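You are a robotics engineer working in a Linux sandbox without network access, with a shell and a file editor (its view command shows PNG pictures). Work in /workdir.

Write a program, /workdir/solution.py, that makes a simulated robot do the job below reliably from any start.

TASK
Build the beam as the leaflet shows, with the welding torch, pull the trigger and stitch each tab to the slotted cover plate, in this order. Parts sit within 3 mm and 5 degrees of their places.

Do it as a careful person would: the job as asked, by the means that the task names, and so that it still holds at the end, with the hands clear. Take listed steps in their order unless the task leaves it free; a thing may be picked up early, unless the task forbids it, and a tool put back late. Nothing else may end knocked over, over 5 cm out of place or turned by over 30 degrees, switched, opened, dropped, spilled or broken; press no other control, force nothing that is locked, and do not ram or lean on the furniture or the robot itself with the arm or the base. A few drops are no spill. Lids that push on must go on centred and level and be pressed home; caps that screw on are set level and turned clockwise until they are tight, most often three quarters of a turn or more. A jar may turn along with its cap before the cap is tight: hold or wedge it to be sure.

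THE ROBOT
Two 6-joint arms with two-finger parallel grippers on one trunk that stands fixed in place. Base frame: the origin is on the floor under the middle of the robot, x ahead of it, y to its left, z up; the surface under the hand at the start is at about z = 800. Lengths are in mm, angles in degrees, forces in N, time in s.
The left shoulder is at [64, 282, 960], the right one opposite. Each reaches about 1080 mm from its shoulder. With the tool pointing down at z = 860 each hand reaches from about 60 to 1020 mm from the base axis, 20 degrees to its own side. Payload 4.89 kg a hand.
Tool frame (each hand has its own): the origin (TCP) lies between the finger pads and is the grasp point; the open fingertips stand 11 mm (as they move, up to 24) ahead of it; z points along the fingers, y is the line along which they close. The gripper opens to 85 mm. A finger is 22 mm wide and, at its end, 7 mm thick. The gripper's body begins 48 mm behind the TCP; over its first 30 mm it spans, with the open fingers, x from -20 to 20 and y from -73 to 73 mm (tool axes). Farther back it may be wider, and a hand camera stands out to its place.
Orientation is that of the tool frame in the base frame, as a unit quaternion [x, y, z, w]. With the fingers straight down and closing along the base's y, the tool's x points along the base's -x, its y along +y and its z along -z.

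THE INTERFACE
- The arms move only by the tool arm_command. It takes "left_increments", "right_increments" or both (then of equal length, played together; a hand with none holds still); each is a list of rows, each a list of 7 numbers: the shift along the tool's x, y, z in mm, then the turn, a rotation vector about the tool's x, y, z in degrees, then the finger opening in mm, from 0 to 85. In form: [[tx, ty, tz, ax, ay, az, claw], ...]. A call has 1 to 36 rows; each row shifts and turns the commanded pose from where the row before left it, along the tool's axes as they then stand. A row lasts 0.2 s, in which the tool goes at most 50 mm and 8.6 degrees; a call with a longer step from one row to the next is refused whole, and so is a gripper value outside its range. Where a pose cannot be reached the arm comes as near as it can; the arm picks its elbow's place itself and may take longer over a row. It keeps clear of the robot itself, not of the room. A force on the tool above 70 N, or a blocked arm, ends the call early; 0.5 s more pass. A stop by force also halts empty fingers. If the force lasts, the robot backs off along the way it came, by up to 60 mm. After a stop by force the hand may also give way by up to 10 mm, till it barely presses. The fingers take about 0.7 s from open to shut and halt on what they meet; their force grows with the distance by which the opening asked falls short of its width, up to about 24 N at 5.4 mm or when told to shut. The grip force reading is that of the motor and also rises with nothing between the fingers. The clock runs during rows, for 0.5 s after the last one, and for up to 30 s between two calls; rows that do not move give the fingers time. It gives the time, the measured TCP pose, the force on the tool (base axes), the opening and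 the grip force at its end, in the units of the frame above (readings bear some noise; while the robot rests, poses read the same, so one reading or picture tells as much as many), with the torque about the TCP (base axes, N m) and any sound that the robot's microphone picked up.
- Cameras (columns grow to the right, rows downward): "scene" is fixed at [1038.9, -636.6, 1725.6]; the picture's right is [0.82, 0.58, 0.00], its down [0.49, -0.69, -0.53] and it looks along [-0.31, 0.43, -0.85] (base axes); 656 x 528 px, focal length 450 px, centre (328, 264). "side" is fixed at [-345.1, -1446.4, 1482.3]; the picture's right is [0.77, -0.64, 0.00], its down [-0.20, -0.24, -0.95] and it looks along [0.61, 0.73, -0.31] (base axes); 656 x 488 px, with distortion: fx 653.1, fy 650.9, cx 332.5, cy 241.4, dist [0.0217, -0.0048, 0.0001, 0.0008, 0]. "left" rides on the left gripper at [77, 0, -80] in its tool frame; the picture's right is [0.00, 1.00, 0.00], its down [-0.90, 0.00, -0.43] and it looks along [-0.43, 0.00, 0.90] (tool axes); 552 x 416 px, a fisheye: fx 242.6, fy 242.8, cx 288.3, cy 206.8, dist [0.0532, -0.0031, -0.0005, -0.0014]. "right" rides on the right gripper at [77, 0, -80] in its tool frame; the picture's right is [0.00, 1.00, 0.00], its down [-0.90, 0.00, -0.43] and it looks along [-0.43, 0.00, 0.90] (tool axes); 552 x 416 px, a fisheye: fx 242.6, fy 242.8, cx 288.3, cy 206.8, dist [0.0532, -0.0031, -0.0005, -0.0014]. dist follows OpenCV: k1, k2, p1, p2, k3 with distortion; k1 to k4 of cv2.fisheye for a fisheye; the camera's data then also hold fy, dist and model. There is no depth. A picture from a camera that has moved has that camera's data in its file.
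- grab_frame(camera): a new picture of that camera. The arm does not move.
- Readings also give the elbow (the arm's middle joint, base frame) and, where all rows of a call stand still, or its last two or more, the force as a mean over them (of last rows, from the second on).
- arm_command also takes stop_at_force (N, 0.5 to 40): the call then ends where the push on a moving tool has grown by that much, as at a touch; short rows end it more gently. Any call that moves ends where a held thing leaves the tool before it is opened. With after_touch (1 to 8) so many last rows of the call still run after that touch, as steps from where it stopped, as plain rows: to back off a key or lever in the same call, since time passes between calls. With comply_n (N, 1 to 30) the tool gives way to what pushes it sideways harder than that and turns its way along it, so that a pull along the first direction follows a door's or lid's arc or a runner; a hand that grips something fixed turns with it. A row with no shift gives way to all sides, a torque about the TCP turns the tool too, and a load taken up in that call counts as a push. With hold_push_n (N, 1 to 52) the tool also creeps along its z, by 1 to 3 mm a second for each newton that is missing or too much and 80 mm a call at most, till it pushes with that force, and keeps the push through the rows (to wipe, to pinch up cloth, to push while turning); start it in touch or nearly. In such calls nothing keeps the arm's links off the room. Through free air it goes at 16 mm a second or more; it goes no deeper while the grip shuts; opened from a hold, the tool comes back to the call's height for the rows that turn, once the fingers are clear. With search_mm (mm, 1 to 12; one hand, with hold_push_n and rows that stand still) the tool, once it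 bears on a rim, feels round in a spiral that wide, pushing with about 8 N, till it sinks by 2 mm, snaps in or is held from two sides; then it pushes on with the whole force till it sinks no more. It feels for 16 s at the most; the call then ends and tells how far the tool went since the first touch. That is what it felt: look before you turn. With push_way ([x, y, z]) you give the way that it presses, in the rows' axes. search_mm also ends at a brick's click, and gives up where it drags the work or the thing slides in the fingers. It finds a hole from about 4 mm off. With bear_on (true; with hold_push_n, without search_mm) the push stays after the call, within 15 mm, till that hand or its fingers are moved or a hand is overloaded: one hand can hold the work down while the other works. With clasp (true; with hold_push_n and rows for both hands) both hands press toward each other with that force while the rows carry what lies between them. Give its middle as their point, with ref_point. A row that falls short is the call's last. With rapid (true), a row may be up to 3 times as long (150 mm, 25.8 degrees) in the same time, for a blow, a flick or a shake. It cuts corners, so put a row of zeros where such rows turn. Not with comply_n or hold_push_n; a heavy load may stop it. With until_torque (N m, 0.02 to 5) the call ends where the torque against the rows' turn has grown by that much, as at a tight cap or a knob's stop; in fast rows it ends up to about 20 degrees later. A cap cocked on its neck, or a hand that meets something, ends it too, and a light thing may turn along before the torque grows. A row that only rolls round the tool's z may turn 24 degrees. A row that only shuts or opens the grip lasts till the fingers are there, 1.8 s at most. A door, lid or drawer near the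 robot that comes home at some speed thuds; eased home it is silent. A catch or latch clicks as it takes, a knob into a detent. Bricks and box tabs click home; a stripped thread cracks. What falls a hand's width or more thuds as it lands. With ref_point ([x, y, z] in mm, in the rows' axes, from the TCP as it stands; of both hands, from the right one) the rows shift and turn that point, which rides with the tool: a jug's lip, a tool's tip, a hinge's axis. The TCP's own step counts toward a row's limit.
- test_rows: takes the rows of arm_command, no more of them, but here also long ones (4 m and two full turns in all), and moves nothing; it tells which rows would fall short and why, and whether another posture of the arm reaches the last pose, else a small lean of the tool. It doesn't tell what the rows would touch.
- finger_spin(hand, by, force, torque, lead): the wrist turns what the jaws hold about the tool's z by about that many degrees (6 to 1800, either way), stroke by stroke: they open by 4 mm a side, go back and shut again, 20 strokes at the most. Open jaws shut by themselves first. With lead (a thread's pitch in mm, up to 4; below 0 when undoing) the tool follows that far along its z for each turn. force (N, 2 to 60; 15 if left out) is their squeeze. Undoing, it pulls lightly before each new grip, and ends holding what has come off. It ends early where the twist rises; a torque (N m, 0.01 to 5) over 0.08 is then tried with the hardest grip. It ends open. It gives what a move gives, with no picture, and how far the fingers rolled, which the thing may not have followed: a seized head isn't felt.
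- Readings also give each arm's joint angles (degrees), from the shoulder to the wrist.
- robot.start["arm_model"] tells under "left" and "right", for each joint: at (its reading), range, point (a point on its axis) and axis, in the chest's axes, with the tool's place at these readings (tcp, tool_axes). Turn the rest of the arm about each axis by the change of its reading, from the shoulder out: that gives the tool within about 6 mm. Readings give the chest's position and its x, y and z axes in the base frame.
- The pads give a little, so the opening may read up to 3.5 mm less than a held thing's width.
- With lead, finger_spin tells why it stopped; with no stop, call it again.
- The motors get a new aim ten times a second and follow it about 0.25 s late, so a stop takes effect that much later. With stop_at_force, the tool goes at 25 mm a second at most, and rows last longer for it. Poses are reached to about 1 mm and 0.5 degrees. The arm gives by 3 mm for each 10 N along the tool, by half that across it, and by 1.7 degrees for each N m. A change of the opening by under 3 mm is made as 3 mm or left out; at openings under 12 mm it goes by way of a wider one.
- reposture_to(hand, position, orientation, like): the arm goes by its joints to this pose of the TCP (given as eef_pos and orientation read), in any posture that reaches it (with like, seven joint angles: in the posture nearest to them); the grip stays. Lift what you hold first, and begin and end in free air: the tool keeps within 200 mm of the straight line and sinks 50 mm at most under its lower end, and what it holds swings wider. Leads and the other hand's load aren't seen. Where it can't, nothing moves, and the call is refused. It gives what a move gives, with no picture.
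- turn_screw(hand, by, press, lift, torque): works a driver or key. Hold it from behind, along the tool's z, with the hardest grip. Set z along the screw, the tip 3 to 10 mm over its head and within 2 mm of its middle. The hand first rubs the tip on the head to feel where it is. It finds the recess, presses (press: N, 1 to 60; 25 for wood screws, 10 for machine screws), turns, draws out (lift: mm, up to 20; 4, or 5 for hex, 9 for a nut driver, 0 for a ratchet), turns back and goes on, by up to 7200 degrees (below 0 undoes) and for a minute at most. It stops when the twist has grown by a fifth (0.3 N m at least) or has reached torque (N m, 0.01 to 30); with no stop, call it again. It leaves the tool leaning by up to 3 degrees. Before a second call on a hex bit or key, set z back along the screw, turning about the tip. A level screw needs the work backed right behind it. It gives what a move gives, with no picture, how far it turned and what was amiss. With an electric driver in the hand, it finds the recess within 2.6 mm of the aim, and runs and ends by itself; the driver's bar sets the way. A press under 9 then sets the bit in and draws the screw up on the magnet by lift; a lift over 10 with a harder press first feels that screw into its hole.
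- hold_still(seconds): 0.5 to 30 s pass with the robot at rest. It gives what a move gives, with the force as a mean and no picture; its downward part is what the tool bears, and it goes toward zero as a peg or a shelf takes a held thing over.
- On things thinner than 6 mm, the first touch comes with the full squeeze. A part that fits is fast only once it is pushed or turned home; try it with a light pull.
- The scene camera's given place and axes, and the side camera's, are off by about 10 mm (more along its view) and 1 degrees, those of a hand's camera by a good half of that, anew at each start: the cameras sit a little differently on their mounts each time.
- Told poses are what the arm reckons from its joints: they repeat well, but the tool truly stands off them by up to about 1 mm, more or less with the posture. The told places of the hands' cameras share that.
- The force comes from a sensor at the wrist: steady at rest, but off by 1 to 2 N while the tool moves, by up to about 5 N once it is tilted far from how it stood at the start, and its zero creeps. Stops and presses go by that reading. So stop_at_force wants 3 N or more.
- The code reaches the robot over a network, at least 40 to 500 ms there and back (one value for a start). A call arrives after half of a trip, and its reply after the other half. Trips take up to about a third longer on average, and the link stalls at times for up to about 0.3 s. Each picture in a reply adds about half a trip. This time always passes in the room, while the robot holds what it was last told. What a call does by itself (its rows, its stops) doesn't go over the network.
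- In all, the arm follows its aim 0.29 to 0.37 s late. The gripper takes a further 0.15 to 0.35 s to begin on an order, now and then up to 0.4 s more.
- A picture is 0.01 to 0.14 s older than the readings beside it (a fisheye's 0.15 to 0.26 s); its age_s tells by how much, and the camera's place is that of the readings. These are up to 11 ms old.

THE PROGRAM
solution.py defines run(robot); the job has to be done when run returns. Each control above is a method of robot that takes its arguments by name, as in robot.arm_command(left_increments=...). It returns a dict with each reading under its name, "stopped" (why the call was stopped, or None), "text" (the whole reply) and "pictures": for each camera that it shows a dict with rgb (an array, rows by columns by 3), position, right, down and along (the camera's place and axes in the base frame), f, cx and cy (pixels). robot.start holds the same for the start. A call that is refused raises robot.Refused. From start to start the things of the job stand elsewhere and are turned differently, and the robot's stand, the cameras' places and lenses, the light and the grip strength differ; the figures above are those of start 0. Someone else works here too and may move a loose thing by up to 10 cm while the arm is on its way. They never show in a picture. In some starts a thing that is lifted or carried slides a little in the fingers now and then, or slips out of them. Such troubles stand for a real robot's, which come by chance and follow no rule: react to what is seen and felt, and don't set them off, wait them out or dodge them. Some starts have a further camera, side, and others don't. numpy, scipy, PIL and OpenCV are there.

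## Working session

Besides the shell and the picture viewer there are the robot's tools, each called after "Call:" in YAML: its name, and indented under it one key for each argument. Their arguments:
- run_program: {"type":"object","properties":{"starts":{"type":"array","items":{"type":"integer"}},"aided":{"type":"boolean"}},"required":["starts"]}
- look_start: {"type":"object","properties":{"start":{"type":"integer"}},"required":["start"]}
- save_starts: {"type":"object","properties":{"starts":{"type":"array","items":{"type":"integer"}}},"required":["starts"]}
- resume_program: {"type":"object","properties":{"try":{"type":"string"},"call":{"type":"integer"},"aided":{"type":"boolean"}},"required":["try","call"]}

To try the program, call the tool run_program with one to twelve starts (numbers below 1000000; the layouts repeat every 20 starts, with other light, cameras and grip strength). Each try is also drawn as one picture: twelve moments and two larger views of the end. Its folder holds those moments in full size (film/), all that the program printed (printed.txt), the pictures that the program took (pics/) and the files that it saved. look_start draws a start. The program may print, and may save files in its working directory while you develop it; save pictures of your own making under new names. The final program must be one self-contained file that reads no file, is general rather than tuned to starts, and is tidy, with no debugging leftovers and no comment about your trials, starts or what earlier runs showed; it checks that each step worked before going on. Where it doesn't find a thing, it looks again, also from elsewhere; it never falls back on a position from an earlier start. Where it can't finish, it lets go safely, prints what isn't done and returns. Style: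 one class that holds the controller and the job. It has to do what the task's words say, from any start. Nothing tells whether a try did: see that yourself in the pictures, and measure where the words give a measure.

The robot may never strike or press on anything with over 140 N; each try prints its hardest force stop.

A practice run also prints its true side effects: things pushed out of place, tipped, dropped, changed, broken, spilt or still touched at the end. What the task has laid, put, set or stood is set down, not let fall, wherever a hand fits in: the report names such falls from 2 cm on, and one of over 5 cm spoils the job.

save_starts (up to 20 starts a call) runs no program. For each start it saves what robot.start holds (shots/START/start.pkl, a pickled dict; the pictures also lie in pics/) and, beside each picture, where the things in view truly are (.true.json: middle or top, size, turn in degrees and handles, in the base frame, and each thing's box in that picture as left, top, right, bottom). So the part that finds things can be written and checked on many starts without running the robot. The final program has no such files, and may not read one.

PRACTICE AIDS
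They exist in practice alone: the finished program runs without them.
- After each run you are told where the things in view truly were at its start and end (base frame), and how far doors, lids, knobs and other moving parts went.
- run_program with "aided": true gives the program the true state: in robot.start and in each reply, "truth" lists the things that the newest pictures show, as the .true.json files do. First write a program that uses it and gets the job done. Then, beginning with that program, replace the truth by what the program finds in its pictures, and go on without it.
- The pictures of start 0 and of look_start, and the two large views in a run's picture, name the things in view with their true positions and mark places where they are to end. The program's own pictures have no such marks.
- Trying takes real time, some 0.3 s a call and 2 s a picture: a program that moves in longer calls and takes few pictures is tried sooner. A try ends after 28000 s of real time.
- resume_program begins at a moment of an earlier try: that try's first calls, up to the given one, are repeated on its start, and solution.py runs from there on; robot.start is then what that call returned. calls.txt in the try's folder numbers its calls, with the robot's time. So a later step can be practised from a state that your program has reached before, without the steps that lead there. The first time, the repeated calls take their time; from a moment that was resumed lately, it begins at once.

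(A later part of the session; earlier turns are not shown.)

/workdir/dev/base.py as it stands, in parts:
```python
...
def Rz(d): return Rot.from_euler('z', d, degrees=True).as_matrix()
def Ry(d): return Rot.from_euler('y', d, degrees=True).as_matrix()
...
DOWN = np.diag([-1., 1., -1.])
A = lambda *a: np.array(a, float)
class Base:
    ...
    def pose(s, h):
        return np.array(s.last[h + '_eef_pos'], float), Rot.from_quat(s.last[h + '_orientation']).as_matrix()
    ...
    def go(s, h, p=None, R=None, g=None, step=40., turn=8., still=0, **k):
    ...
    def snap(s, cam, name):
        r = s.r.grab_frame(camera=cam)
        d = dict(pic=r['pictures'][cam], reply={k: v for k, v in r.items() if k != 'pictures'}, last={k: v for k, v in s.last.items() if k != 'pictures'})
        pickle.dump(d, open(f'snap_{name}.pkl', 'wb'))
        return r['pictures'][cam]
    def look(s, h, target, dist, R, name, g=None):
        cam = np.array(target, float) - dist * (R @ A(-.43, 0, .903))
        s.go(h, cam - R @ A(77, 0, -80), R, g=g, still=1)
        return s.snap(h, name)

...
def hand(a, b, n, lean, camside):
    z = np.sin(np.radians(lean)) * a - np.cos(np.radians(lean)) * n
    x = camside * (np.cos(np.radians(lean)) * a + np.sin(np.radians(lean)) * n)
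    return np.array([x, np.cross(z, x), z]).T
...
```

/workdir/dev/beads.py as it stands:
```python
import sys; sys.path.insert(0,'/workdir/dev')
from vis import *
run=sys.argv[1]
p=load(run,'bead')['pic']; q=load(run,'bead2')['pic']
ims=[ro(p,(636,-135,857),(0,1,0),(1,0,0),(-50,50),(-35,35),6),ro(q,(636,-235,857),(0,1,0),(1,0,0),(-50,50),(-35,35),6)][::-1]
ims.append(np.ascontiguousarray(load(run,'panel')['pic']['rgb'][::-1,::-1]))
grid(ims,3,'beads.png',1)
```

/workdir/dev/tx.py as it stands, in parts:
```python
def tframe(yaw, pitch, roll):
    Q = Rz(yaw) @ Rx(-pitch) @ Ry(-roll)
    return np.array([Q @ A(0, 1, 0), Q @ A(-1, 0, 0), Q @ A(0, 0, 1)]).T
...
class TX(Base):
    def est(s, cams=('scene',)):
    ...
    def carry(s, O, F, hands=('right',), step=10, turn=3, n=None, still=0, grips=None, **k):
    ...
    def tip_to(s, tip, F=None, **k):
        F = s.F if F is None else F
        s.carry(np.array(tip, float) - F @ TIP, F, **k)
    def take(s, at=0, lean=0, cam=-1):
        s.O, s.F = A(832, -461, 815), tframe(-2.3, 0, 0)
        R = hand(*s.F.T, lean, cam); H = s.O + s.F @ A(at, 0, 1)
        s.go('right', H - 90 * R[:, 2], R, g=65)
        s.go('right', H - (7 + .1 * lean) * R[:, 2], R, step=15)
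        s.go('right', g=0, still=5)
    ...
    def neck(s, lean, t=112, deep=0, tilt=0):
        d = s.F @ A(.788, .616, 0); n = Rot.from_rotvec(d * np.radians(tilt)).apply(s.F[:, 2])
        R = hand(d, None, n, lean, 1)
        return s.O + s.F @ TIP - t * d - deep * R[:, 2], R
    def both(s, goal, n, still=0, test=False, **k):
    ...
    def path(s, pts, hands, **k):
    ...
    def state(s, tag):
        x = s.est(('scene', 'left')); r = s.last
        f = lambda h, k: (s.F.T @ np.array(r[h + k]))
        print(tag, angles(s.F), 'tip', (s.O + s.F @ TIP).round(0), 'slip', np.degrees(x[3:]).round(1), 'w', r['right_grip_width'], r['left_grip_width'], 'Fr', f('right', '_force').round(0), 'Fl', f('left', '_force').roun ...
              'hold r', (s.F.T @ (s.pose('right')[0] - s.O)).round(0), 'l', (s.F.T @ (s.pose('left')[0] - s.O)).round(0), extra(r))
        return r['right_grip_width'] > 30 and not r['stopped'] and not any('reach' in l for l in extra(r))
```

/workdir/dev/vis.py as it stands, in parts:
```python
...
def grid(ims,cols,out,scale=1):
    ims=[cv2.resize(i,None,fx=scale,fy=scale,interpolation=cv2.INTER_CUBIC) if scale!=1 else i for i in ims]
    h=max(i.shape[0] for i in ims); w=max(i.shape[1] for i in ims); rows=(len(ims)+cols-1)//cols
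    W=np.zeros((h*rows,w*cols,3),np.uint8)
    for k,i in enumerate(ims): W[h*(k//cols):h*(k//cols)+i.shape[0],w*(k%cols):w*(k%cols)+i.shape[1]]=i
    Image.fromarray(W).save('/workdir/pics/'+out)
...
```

View /workdir/pics/gb.png

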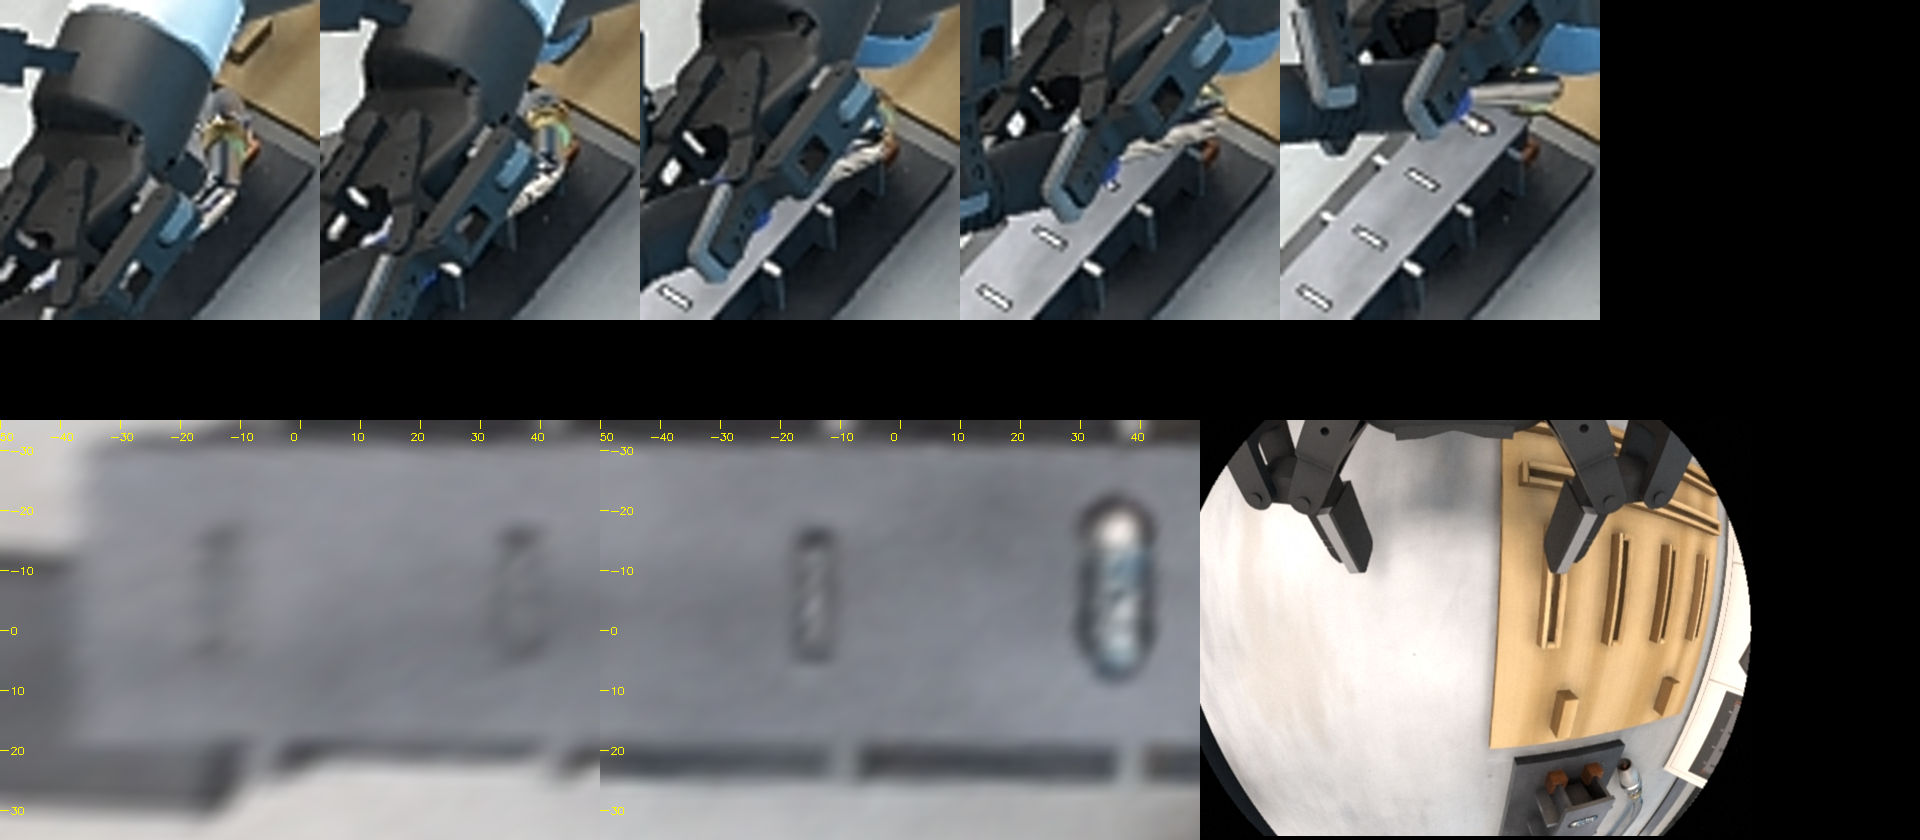

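```bash
cd /workdir; sed -n 97,160p runs/020_start0/calls.txt | awk '{printf "%s %s %s; ", $1,$2,substr($4,1,3)}'; cat >> dev/tx.py <<'EOF'
    def inspect3(s, panel=True):
        B = ('left', 'right')
        s.grip = {h: 0 for h in B}
        s.both({h: (s.aim[h][0] + A(50, 0, 0), s.aim[h][1]) for h in B}, 4)
        s.grip = {h: 75 for h in B}; s.both(dict(s.aim), 1, still=5); s.aim = {h: s.pose(h) for h in B}
        s.both({h: (s.aim[h][0] + A(-60, 60 if h == 'left' else -60, 60), s.aim[h][1]) for h in B}, 4)
        for h, p, like in (('left', [450, 250, 1100], [-1.8, 12.6, 0, 87, 100, 90, -2]), ('right', [537, -313, 1100], [-3, -1.5, 0, 105, 103, 90, -3])):
            try: s.last = s.r.reposture_to(hand=h, position=p, orientation=[0, 1, 0, 0], like=like)
            except Exception as e: print(h, e)
        s.aim = {h: s.pose(h) for h in B}
        s.look('right', (635, -135, 857), 130, Ry(-10) @ DOWN, 'bead')
        s.look('right', (635, -235, 857), 130, Ry(-10) @ DOWN, 'bead2')
        s.look('left', (790, 440, 1080), 330, Rz(40) @ Ry(-50) @ DOWN, 'panel')
EOF
cat > dev/e19.py <<'EOF'
def run(robot):
    b = TX(robot); b.quiet = True
    b.inspect3()
EOF
cat dev/base.py dev/tx.py dev/e19.py > solution.py
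```

```text
97 199.0 gra; 98 199.3 gra; 99 203.1 arm; 100 203.3 gra; 101 203.7 gra; 102 206.5 arm; 103 206.7 gra; 104 207.0 gra; 105 208.4 arm; 106 208.6 gra; 107 208.9 gra; 108 215.7 arm; 109 215.9 gra; 110 218.1 arm; 111 218.3 gra; 112 218.7 gra; 113 220.2 arm; 114 220.4 gra; 115 220.8 gra; 116 222.1 arm; 117 222.4 gra; 118 222.8 gra; 119 229.5 arm; 120 229.7 gra; 121 231.9 arm; 122 232.1 gra; 123 232.5 gra; 124 234.0 arm; 125 234.2 gra; 126 234.6 gra; 127 235.9 arm; 128 236.2 gra; 129 236.5 gra; 130 243.2 arm; 131 243.5 gra; 132 245.4 arm; 133 245.7 gra; 134 246.0 gra; 135 247.6 arm; 136 247.8 gra; 137 248.1 gra; 138 249.5 arm; 139 249.7 gra; 140 250.1 gra; 141 256.9 arm; 142 257.1 gra; 143 259.2 arm; 144 259.4 gra; 145 259.8 gra; 146 261.3 arm; 147 261.6 gra; 148 262.0 gra; 149 263.3 arm; 150 263.5 gra; 151 263.9 gra; 152 270.6 arm; 153 270.8 gra; 154 273.9 arm; 155 275.1 arm; 156 278.6 arm; 157 280.2 arm; 158 282.5 arm; 159 282.7 gra; 160 284.8 arm; 
```

Call:
resume_program:
  try: "020_start0"
  call: 130
  aided: true

```text
start 0: the program ran to its end; ended at 267 s after 11 calls; force stops 0; side effects: none; picture: runs/021_start0/film.png
truly, at the start (base frame, mm): long notched rail middle [665.0, 197.0, 829.0], turned 0.0 degrees; long notched rail middle [665.0, 157.0, 829.0], turned 0.0 degrees; short cross rib middle [584.0, 87.0, 831.0], turned -90.0 degrees; short cross rib middle [638.0, 87.0, 831.0], turned -90.0 degrees; short cross rib middle [692.0, 87.0, 831.0], turned -90.0 degrees; short cross rib middle [746.0, 87.0, 831.0], turned -90.0 degrees; slotted cover plate middle [665.0, -9.0, 827.0], turned 0.0 degrees; welding torch middle [795.0, -341.0, 814.0], turned -144.0 degrees; trigger mode dial middle [780.0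, 395.0, 1068.0], turned to 0.0 degrees (shut 0.0, open 70.0); current dial middle [780.0, 515.0, 1068.0], turned to 100.0 degrees (shut 0.0, open 200.0); welding magnet middle [605.0, 276.0, 808.0], turned 10.0 degrees; steel test coupon middle [600.0, -385.0, 803.0], turned -86.0 degrees; magnetic earth clamp middle [595.0, 415.0, 831.0], turned -90.0 degrees; welder power switch middle [780.0, 530.0, 985.0], turned to 90.0 degrees (shut 0.0, open 90.0); beam jig middle [635.0, -185.0, 813.0], turned -90.0 degrees; steel test coupon middle [682.0, -393.0, 803.0], turned -94.0 degrees
truly, at the end (base frame, mm): long notched rail middle [615.0, -185.0, 832.0], turned -90.0 degrees; long notched rail middle [655.0, -185.0, 832.0], turned -90.0 degrees; short cross rib middle [636.0, -259.0, 834.0], turned 0.0 degrees; short cross rib middle [636.0, -210.0, 834.0], turned 0.0 degrees; short cross rib middle [636.0, -160.0, 834.0], turned 0.0 degrees; short cross rib middle [636.0, -110.0, 834.0], turned 0.0 degrees; slotted cover plate middle [636.0, -184.0, 854.0], turned -90.0 degrees; welding torch middle [739.0, -326.0, 819.0], turned -139.0 degrees; beam jig middle [635.0, -185.0, 813.0], turned -90.0 degrees; gas nozzle middle [699.0, -155.0, 821.0], turned -139.0 degrees; steel test coupon middle [600.0, -385.0, 803.0], turned -86.0 degrees; steel test coupon middle [682.0, -393.0, 803.0], turned -94.0 degrees; trigger mode dial middle [780.0, 395.0, 1068.0], turned to 0.0 degrees (shut 0.0, open 70.0); torch trigger middle [762.0, -401.0, 817.0], slid to -0.0 (shut 0.0, open 4.0); current dial middle [780.0, 515.0, 1068.0], turned to 100.0 degrees (shut 0.0, open 200.0); gas test button middle [782.0, 462.0, 985.0], slid to -0.0 (shut 0.0, open 4.0)
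truly, parts that move: trigger mode dial turns from 0 (shut) to 70 (open) degrees: 0 at the start, 0 to 0 on the way, 0 at the end; current dial turns from 0 (shut) to 200 (open) degrees: 100 at the start, 100 to 100 on the way, 100 at the end; welder power switch turns from 0 (shut) to 90 (open) degrees: 90 at the start, 90 to 90 on the way, 90 at the end; torch trigger slides from 0 (shut) to 4 (open) mm: -0 at the start, -0 to 4 on the way, -0 at the end; gas test button slides from 0 (shut) to 4 (open) mm: -0 at the start, -0 to -0 on the way, -0 at the end
```

```bash
cd /workdir; python dev/beads.py 021_start0
```

```text
(no output)
```

View /workdir/pics/beads.png

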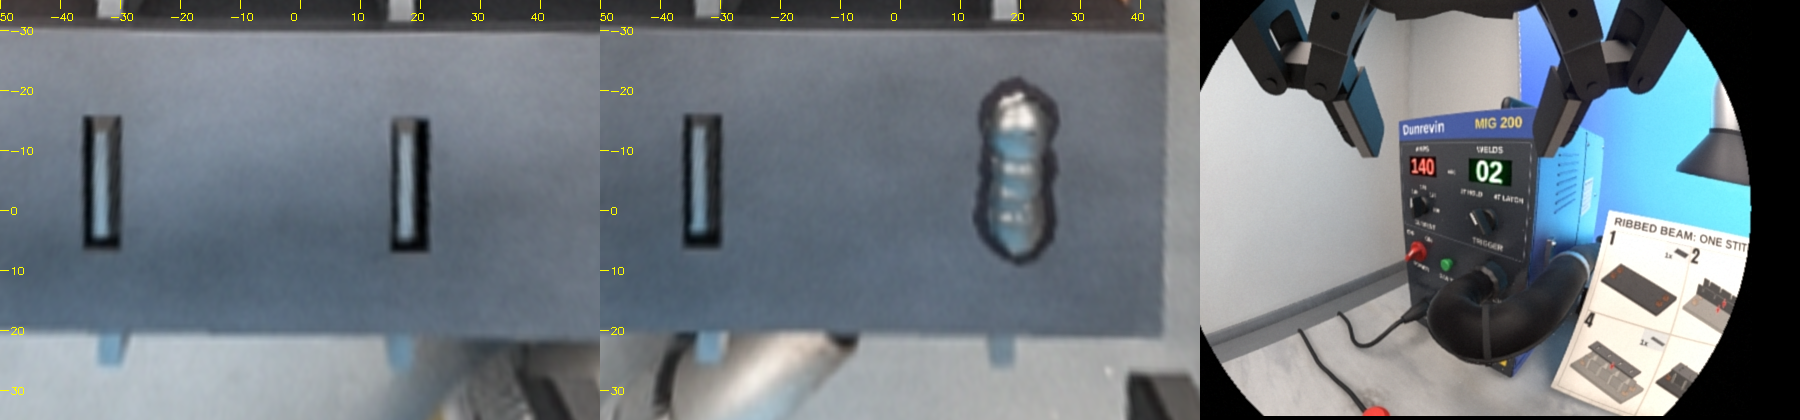

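Call:
resume_program:
  try: "020_start0"
  call: 108
  aided: true

```text
start 0: the program ran to its end; ended at 238 s after 11 calls; force stops 0; side effects: none; picture: runs/022_start0/film.png
truly, at the start (base frame, mm): long notched rail middle [665.0, 197.0, 829.0], turned 0.0 degrees; long notched rail middle [665.0, 157.0, 829.0], turned 0.0 degrees; short cross rib middle [584.0, 87.0, 831.0], turned -90.0 degrees; short cross rib middle [638.0, 87.0, 831.0], turned -90.0 degrees; short cross rib middle [692.0, 87.0, 831.0], turned -90.0 degrees; short cross rib middle [746.0, 87.0, 831.0], turned -90.0 degrees; slotted cover plate middle [665.0, -9.0, 827.0], turned 0.0 degrees; welding torch middle [795.0, -341.0, 814.0], turned -144.0 degrees; trigger mode dial middle [780.0, 395.0, 1068.0], turned to 0.0 degrees (shut 0.0, open 70.0); current dial middle [780.0, 515.0, 1068.0], turned to 100.0 degrees (shut 0.0, open 200.0); welding magnet middle [605.0, 276.0, 808.0], turned 10.0 degrees; steel test coupon middle [600.0, -385.0, 803.0], turned -86.0 degrees; magnetic earth clamp middle [595.0, 415.0, 831.0], turned -90.0 degrees; welder power switch middle [780.0, 530.0, 985.0], turned to 90.0 degrees (shut 0.0, open 90.0); beam jig middle [635.0, -185.0, 813.0], turned -90.0 degrees; steel test coupon middle [682.0, -393.0, 803.0], turned -94.0 degrees
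truly, at the end (base frame, mm): long notched rail middle [615.0, -185.0, 832.0], turned -90.0 degrees; long notched rail middle [655.0, -185.0, 832.0], turned -90.0 degrees; short cross rib middle [636.0, -259.0, 834.0], turned 0.0 degrees; short cross rib middle [636.0, -210.0, 834.0], turned 0.0 degrees; short cross rib middle [636.0, -160.0, 834.0], turned 0.0 degrees; short cross rib middle [636.0, -109.0, 834.0], turned 0.0 degrees; slotted cover plate middle [636.0, -184.0, 854.0], turned -90.0 degrees; welding torch middle [791.0, -292.0, 814.0], turned -146.0 degrees; beam jig middle [635.0, -185.0, 813.0], turned -90.0 degrees; steel test coupon middle [600.0, -385.0, 803.0], turned -86.0 degrees; steel test coupon middle [682.0, -393.0, 803.0], turned -94.0 degrees; gas nozzle middle [772.0, -117.0, 813.0], turned -146.0 degrees; trigger mode dial middle [780.0, 395.0, 1068.0], turned to 0.0 degrees (shut 0.0, open 70.0); torch trigger middle [805.0, -369.0, 815.0], slid to -0.0 (shut 0.0, open 4.0); current dial middle [780.0, 515.0, 1068.0], turned to 100.0 degrees (shut 0.0, open 200.0); gas test button middle [782.0, 462.0, 985.0], slid to -0.0 (shut 0.0, open 4.0)
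truly, parts that move: trigger mode dial turns from 0 (shut) to 70 (open) degrees: 0 at the start, 0 to 0 on the way, 0 at the end; current dial turns from 0 (shut) to 200 (open) degrees: 100 at the start, 100 to 100 on the way, 100 at the end; welder power switch turns from 0 (shut) to 90 (open) degrees: 90 at the start, 90 to 90 on the way, 90 at the end; torch trigger slides from 0 (shut) to 4 (open) mm: -0 at the start, -0 to 4 on the way, -0 at the end; gas test button slides from 0 (shut) to 4 (open) mm: -0 at the start, -0 to -0 on the way, -0 at the end
```

Call:
resume_program:
  try: "020_start0"
  call: 119
  aided: true

```text
start 0: the program ran to its end; ended at 253 s after 11 calls; force stops 0; side effects: none; picture: runs/023_start0/film.png
truly, at the start (base frame, mm): long notched rail middle [665.0, 197.0, 829.0], turned 0.0 degrees; long notched rail middle [665.0, 157.0, 829.0], turned 0.0 degrees; short cross rib middle [584.0, 87.0, 831.0], turned -90.0 degrees; short cross rib middle [638.0, 87.0, 831.0], turned -90.0 degrees; short cross rib middle [692.0, 87.0, 831.0], turned -90.0 degrees; short cross rib middle [746.0, 87.0, 831.0], turned -90.0 degrees; slotted cover plate middle [665.0, -9.0, 827.0], turned 0.0 degrees; welding torch middle [795.0, -341.0, 814.0], turned -144.0 degrees; trigger mode dial middle [780.0, 395.0, 1068.0], turned to 0.0 degrees (shut 0.0, open 70.0); current dial middle [780.0, 515.0, 1068.0], turned to 100.0 degrees (shut 0.0, open 200.0); welding magnet middle [605.0, 276.0, 808.0], turned 10.0 degrees; steel test coupon middle [600.0, -385.0, 803.0], turned -86.0 degrees; magnetic earth clamp middle [595.0, 415.0, 831.0], turned -90.0 degrees; welder power switch middle [780.0, 530.0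, 985.0], turned to 90.0 degrees (shut 0.0, open 90.0); beam jig middle [635.0, -185.0, 813.0], turned -90.0 degrees; steel test coupon middle [682.0, -393.0, 803.0], turned -94.0 degrees
truly, at the end (base frame, mm): long notched rail middle [615.0, -185.0, 832.0], turned -90.0 degrees; long notched rail middle [655.0, -185.0, 832.0], turned -90.0 degrees; short cross rib middle [636.0, -259.0, 834.0], turned 0.0 degrees; short cross rib middle [636.0, -210.0, 834.0], turned 0.0 degrees; short cross rib middle [636.0, -160.0, 834.0], turned 0.0 degrees; short cross rib middle [636.0, -110.0, 834.0], turned 0.0 degrees; slotted cover plate middle [636.0, -184.0, 854.0], turned -90.0 degrees; welding torch middle [778.0, -305.0, 814.0], turned -142.0 degrees; beam jig middle [635.0, -185.0, 813.0], turned -90.0 degrees; gas nozzle middle [749.0, -131.0, 813.0], turned -142.0 degrees; steel test coupon middle [600.0, -385.0, 803.0], turned -86.0 degrees; steel test coupon middle [682.0, -393.0, 803.0], turned -94.0 degrees; trigger mode dial middle [780.0, 395.0, 1068.0], turned to 0.0 degrees (shut 0.0, open 70.0); torch trigger middle [796.0, -381.0, 815.0], slid to -0.0 (shut 0.0, open 4.0); current dial middle [780.0, 515.0, 1068.0], turned to 100.0 degrees (shut 0.0, open 200.0); gas test button middle [782.0, 462.0, 985.0], slid to -0.0 (shut 0.0, open 4.0)
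truly, parts that move: trigger mode dial turns from 0 (shut) to 70 (open) degrees: 0 at the start, 0 to 0 on the way, 0 at the end; current dial turns from 0 (shut) to 200 (open) degrees: 100 at the start, 100 to 100 on the way, 100 at the end; welder power switch turns from 0 (shut) to 90 (open) degrees: 90 at the start, 90 to 90 on the way, 90 at the end; torch trigger slides from 0 (shut) to 4 (open) mm: 4 at the start, -0 to 4 on the way, -0 at the end; gas test button slides from 0 (shut) to 4 (open) mm: -0 at the start, -0 to -0 on the way, -0 at the end
```

```bash
cd /workdir; python dev/beads.py 022_start0; mv pics/beads.png pics/b1.png; python dev/beads.py 023_start0; python -c "
import sys; sys.path.insert(0,'dev')
from vis import *
grid([np.array(Image.open('pics/'+n))[:,600:] for n in ('b1.png','beads.png')],1,'gb.png')"
```

```text
(no output)
```

View /workdir/pics/gb.png

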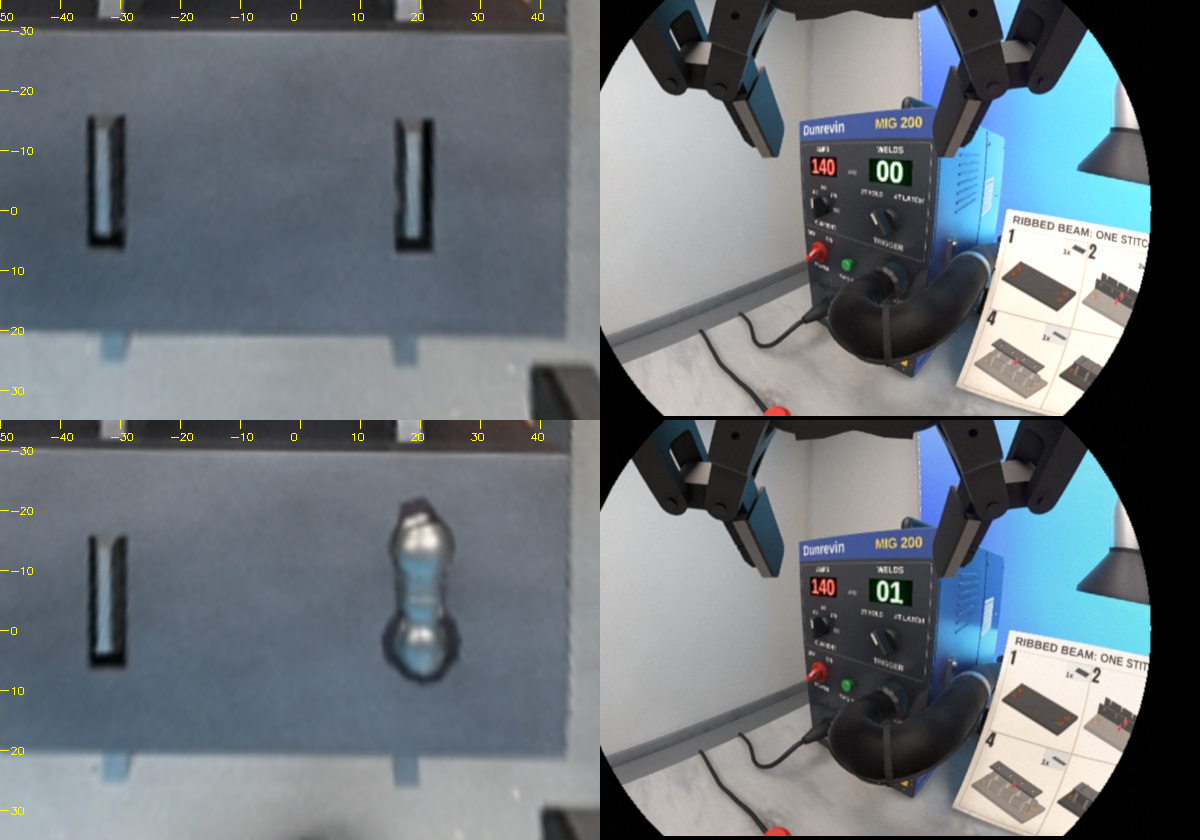

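```bash
cd /workdir; cat >> dev/tx.py <<'EOF'
    def stage(s, llean=0, t=112, tilt=0, rlean=30, psi=12, deep=-6, at=44):
        C = ('scene', 'left')
        s.take(-5, 15, 1)
        s.carry(s.O + A(0, 0, 30), tframe(0, -8, 0)); s.est()
        s.carry(A(635 + 135, -185 - 170, 852), tframe(6, -12, 0)); s.est()
        s.carry(A(635 + 135, -185 - 170, 840), tframe(6, -12, 0), step=3, still=2); s.est()
        P, R = s.neck(llean, t, -2, tilt)
        s.go('left', P - 110 * R[:, 2], R, g=55); s.est(C)
        P, R = s.neck(llean, t, -2, tilt)
        s.go('left', P, R, step=15, still=1)
        s.go('left', g=0, still=5)
        s.go('right', g=62, still=4); s.est(C)
        a, b, n = s.F.T; c, d = np.cos(np.radians(psi)), np.sin(np.radians(psi))
        R = hand(a, None, c * n - d * b, rlean, 1); T = s.O + s.F @ A(at, 2, 0) - deep * R[:, 2]
        s.go('right', T, R, step=10, turn=5, still=1)
        s.go('right', g=0, still=5); s.state('staged')
EOF
cat > dev/e20.py <<'EOF'
def run(robot):
    b = TX(robot); b.quiet = True
    B = ('left', 'right')
    b.stage()
    for q in ((3, -9, 10, 930), (0, -8, 25, 930), (0, -6, 40, 925), (0, -3, 52, 915), (0, 2, 62, 900), (0, 7, 70, 890), (0, 10, 78, 890)):
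        b.tip_to((650, -109, q[3]), tframe(*q[:3]), hands=B, still=3)
        if not b.state(str(q)): break
    b.snap('scene', 'a'); b.snap('side', 'as'); b.snap('left', 'l'); b.snap('right', 'r')
EOF
cat dev/base.py dev/tx.py dev/e20.py > solution.py
```

```text
(no output)
```

Call:
resume_program:
  try: "006_start0"
  call: 83
  aided: true

```text
start 0: the program ran to its end; ended at 229 s after 43 calls; force stops 0; side effects: torch trigger is still touched; picture: runs/024_start0/film.png
truly, at the start (base frame, mm): long notched rail middle [665.0, 197.0, 829.0], turned 0.0 degrees; long notched rail middle [665.0, 157.0, 829.0], turned 0.0 degrees; short cross rib middle [584.0, 87.0, 831.0], turned -90.0 degrees; short cross rib middle [638.0, 87.0, 831.0], turned -90.0 degrees; short cross rib middle [692.0, 87.0, 831.0], turned -90.0 degrees; short cross rib middle [746.0, 87.0, 831.0], turned -90.0 degrees; slotted cover plate middle [665.0, -9.0, 827.0], turned 0.0 degrees; welding torch middle [795.0, -341.0, 814.0], turned -144.0 degrees; trigger mode dial middle [780.0, 395.0, 1068.0], turned to 0.0 degrees (shut 0.0, open 70.0); current dial middle [780.0, 515.0, 1068.0], turned to 100.0 degrees (shut 0.0, open 200.0); welding magnet middle [605.0, 276.0, 808.0], turned 10.0 degrees; steel test coupon middle [600.0, -385.0, 803.0], turned -86.0 degrees; magnetic earth clamp middle [595.0, 415.0, 831.0], turned -90.0 degrees; welder power switch middle [780.0, 530.0, 985.0], turned to 90.0 degrees (shut 0.0, open 90.0); beam jig middle [635.0, -185.0, 813.0], turned -90.0 degrees; steel test coupon middle [682.0, -393.0, 803.0], turned -94.0 degrees
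truly, at the end (base frame, mm): long notched rail middle [621.0, -191.0, 832.0], turned -90.0 degrees; long notched rail middle [661.0, -191.0, 832.0], turned -90.0 degrees; short cross rib middle [641.0, -266.0, 834.0], turned 0.0 degrees; short cross rib middle [641.0, -217.0, 834.0], turned 0.0 degrees; short cross rib middle [641.0, -166.0, 834.0], turned 0.0 degrees; short cross rib middle [641.0, -116.0, 834.0], turned 0.0 degrees; slotted cover plate middle [640.0, -192.0, 854.0], turned -90.0 degrees; welding torch middle [664.0, -301.0, 971.0], turned -135.0 degrees; torch trigger middle [686.0, -376.0, 983.0], slid to 4.0 (shut 0.0, open 4.0); gas nozzle middle [631.0, -129.0, 953.0], turned -135.0 degrees; beam jig middle [640.0, -192.0, 813.0], turned -90.0 degrees; steel test coupon middle [682.0, -393.0, 803.0], turned -94.0 degrees; steel test coupon middle [600.0, -385.0, 803.0], turned -86.0 degrees; pliers middle [683.0, -612.0, 808.0], turned -82.0 degrees; flat steel plate middle [908.0, -329.0, 803.0], turned -88.0 degrees; wire brush middle [595.0, -650.0, 820.0], turned 93.0 degrees
truly, parts that move: trigger mode dial turns from 0 (shut) to 70 (open) degrees: 0 at the start, 0 to 0 on the way, 0 at the end; current dial turns from 0 (shut) to 200 (open) degrees: 100 at the start, 100 to 100 on the way, 100 at the end; welder power switch turns from 0 (shut) to 90 (open) degrees: 90 at the start, 90 to 90 on the way, 90 at the end; torch trigger slides from 0 (shut) to 4 (open) mm: -0 at the start, -0 to 4.1 on the way, 4 at the end
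staged [ 5.6 -3.8 -5.2 -6.2] tip [643. -52. 852.] slip [ 2.9  0.3 -0.4] w 44.0 15.7 Fr [-2. -1. 12.] Fl [-2.  1.  1.] Tr [-0.11  0.14  0.04] Tl [ 0.1  -0.12 -0.63] hold r [44.  1.  0.] l [226.  23.  -4.] ['heard: click']
(3, -9, 10, 930) [  3.2 -11.6   7.7  -4.5] tip [ 650. -109.  938.] slip [ 2.4 -2.6 -0.2] w 40.3 15.7 Fr [-5. -1. -7.] Fl [ 4.  1. -2.] Tr [ 0.12 -0.31  0.08] Tl [ 0.17 -0.15 -0.56] hold r [44.  2.  1.] l [227.  23.  -3.] []
(0, -8, 25, 930) [ 0.4 -9.  24.8  7.6] tip [ 648. -109.  933.] slip [ 0.2 -1.1 -0. ] w 40.3 15.7 Fr [ -4.   0. -11.] Fl [3. 2. 1.] Tr [ 0.11 -0.13  0.12] Tl [ 0.24 -0.11 -0.65] hold r [44.  2.  1.] l [227.  22.  -4.] []
off right 4.9 []
(0, -6, 40, 925) [-0.4 -6.9 31.4 12.9] tip [ 644. -109.  936.] slip [ 8.6 -0.5 -0.8] w 39.5 16.5 Fr [ -4.   2. -13.] Fl [4. 2. 4.] Tr [-0.07  0.   -0.16] Tl [ 0.34 -0.1  -0.63] hold r [44.  2.  4.] l [226.  22.  -3.] []
off right 5.5 []
(0, -3, 52, 915) [-0.2 -3.6 47.2 23.6] tip [ 646. -108.  921.] slip [ 4.8 -0.3 -0.6] w 39.5 17.1 Fr [ -3.   6. -13.] Fl [ 3. -0.  4.] Tr [ 0.12  0.23 -0.28] Tl [ 0.33 -0.12 -0.59] hold r [44.  2.  5.] l [226.  21.  -3.] []
off right 6.4 []
(0, 2, 62, 900) [ 0.5  1.7 40.3 24.9] tip [ 626. -108.  918.] slip [21.7 -0.6  0. ] w 40.9 20.7 Fr [ -2.   8. -15.] Fl [ 3. -2.  6.] Tr [ 0.08  0.07 -0.41] Tl [ 0.39 -0.23 -0.49] hold r [44.  8. 11.] l [225.  18.  -5.] []
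STOP stopped in row 5 (left hand): the arm was blocked (forearm on something outside); the commanded pose is now the measured one
(0, 7, 70, 890) [ 2.   0.2 30.4 18.3] tip [ 614. -106.  943.] slip [39.4 -6.  -4. ] w 38.1 26.9 Fr [  2.   5. -12.] Fl [-2. -3.  2.] Tr [ 0.   -0.03 -0.32] Tl [ 0.58 -0.55 -0.13] hold r [45. 15. 13.] l [222.  15.  -6.] ['the left forearm leant on something, up to 75 N', 'hardest press of base, trunk or arm so far: 72 N', 'stopped in row 5 (left hand): the arm was blocked (forearm on something outside); the commanded pose is now the measured one']
```

```bash
cd /workdir; ls; ls dev runs; cat dev/base.py
```

```text
dev
pics
runs
shots
solution.py
start0
dev:
base.py
beads.py
e1.py
e10.py
e11.py
e12.py
e13.py
e14.py
e15.py
e16.py
e17.py
e18.py
e19.py
e2.py
e20.py
e3.py
e4.py
e5.py
e6.py
e7.py
e8.py
e9.py
glow.py
k1.py
k2.py
kin.py
tx.py
vis.py

runs:
002_start0
003_start0
004_start0
005_start0
006_start0
007_start0
008_start0
009_start0
010_start0
011_start0
012_start0
013_start0
014_start0
015_start0
016_start0
017_start0
018_start0
019_start0
020_start0
021_start0
022_start0
023_start0
024_start0
import numpy as np, cv2, pickle, time
from scipy.spatial.transform import Rotation as Rot

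def Rz(d): return Rot.from_euler('z', d, degrees=True).as_matrix()
def Ry(d): return Rot.from_euler('y', d, degrees=True).as_matrix()
def Rx(d): return Rot.from_euler('x', d, degrees=True).as_matrix()
DOWN = np.diag([-1., 1., -1.])
A = lambda *a: np.array(a, float)

class Base:
    def __init__(s, robot):
        s.r = robot
        s.last = robot.start
        s.grip = {h: min(85., s.last[h + '_grip_width']) for h in ('left', 'right')}
        s.n = 0
        s.aim = {h: s.pose(h) for h in ('left', 'right')}
        s.quiet = False
    def pose(s, h):
        return np.array(s.last[h + '_eef_pos'], float), Rot.from_quat(s.last[h + '_orientation']).as_matrix()
    def rows(s, p0, R0, p1, R1, g, step=40., turn=8.):
        rv = Rot.from_matrix(R0.T @ R1).as_rotvec(degrees=True)
        n = int(max(1, np.ceil(np.linalg.norm(p1 - p0) / step), np.ceil(np.linalg.norm(rv) / turn)))
        out = []; R = R0
        for i in range(n):
            out.append([*(R.T @ (p1 - p0) / n), *(rv / n), g])
            R = R @ Rot.from_rotvec(rv / n, degrees=True).as_matrix()
        return [[float(x) for x in r] for r in out]
    def cmd(s, h, rows, **k):
        for i in range(0, len(rows), 36):
            s.last = s.r.arm_command(**{h + '_increments': rows[i:i + 36]}, **k)
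            if s.last['stopped']: print('STOP', s.last['stopped']); break
        return s.last
    def go(s, h, p=None, R=None, g=None, step=40., turn=8., still=0, **k):
        p0, R0 = s.aim[h]
        p = p0 if p is None else np.array(p, float); R = R0 if R is None else R
        if g is not None: s.grip[h] = g
        rows = s.rows(p0, R0, p, R, s.grip[h], step, turn) + [[0, 0, 0, 0, 0, 0, s.grip[h]]] * still
        s.cmd(h, rows, **k)
        p1, R1 = s.pose(h)
        st = s.last['stopped']
        if not st: s.aim[h] = (p, R)
        elif 'on the row' in st:
            u = (p - p0) / (np.linalg.norm(p - p0) + 1e-9); s.aim[h] = (p0 + u * (u @ (p1 - p0)), R if np.allclose(R, R0) else R1)
        else: s.aim[h] = (p1, R1)
        if not s.quiet or st: print('go', h, p.round(1), 'err', (p1 - p).round(2), Rot.from_matrix(R1 @ R.T).as_rotvec(degrees=True).round(2), 'F', s.last[h + '_force'], 'w', s.last[h + '_grip_width'], 't', s.last['time_s'])
        return s.last
    def snap(s, cam, name):
        r = s.r.grab_frame(camera=cam)
        d = dict(pic=r['pictures'][cam], reply={k: v for k, v in r.items() if k != 'pictures'}, last={k: v for k, v in s.last.items() if k != 'pictures'})
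        pickle.dump(d, open(f'snap_{name}.pkl', 'wb'))
        return r['pictures'][cam]
    def look(s, h, target, dist, R, name, g=None):
        cam = np.array(target, float) - dist * (R @ A(-.43, 0, .903))
        s.go(h, cam - R @ A(77, 0, -80), R, g=g, still=1)
        return s.snap(h, name)

def torch_frame(yaw, gam, roll):
    Q = Rz(yaw) @ Ry(-roll) @ Rz(gam)
    return Q @ A(0, 1, 0), Q @ A(-1, 0, 0), Q @ A(0, 0, 1)
def hand(a, b, n, lean, camside):
    z = np.sin(np.radians(lean)) * a - np.cos(np.radians(lean)) * n
    x = camside * (np.cos(np.radians(lean)) * a + np.sin(np.radians(lean)) * n)
    return np.array([x, np.cross(z, x), z]).T
def extra(r): return [l[:200] for l in r['text'].split('\n') if not l.startswith(('left_', 'right_', 'chest', 'time', 'stops so', 'left joints allow', 'right joints allow', 'taken'))]
```

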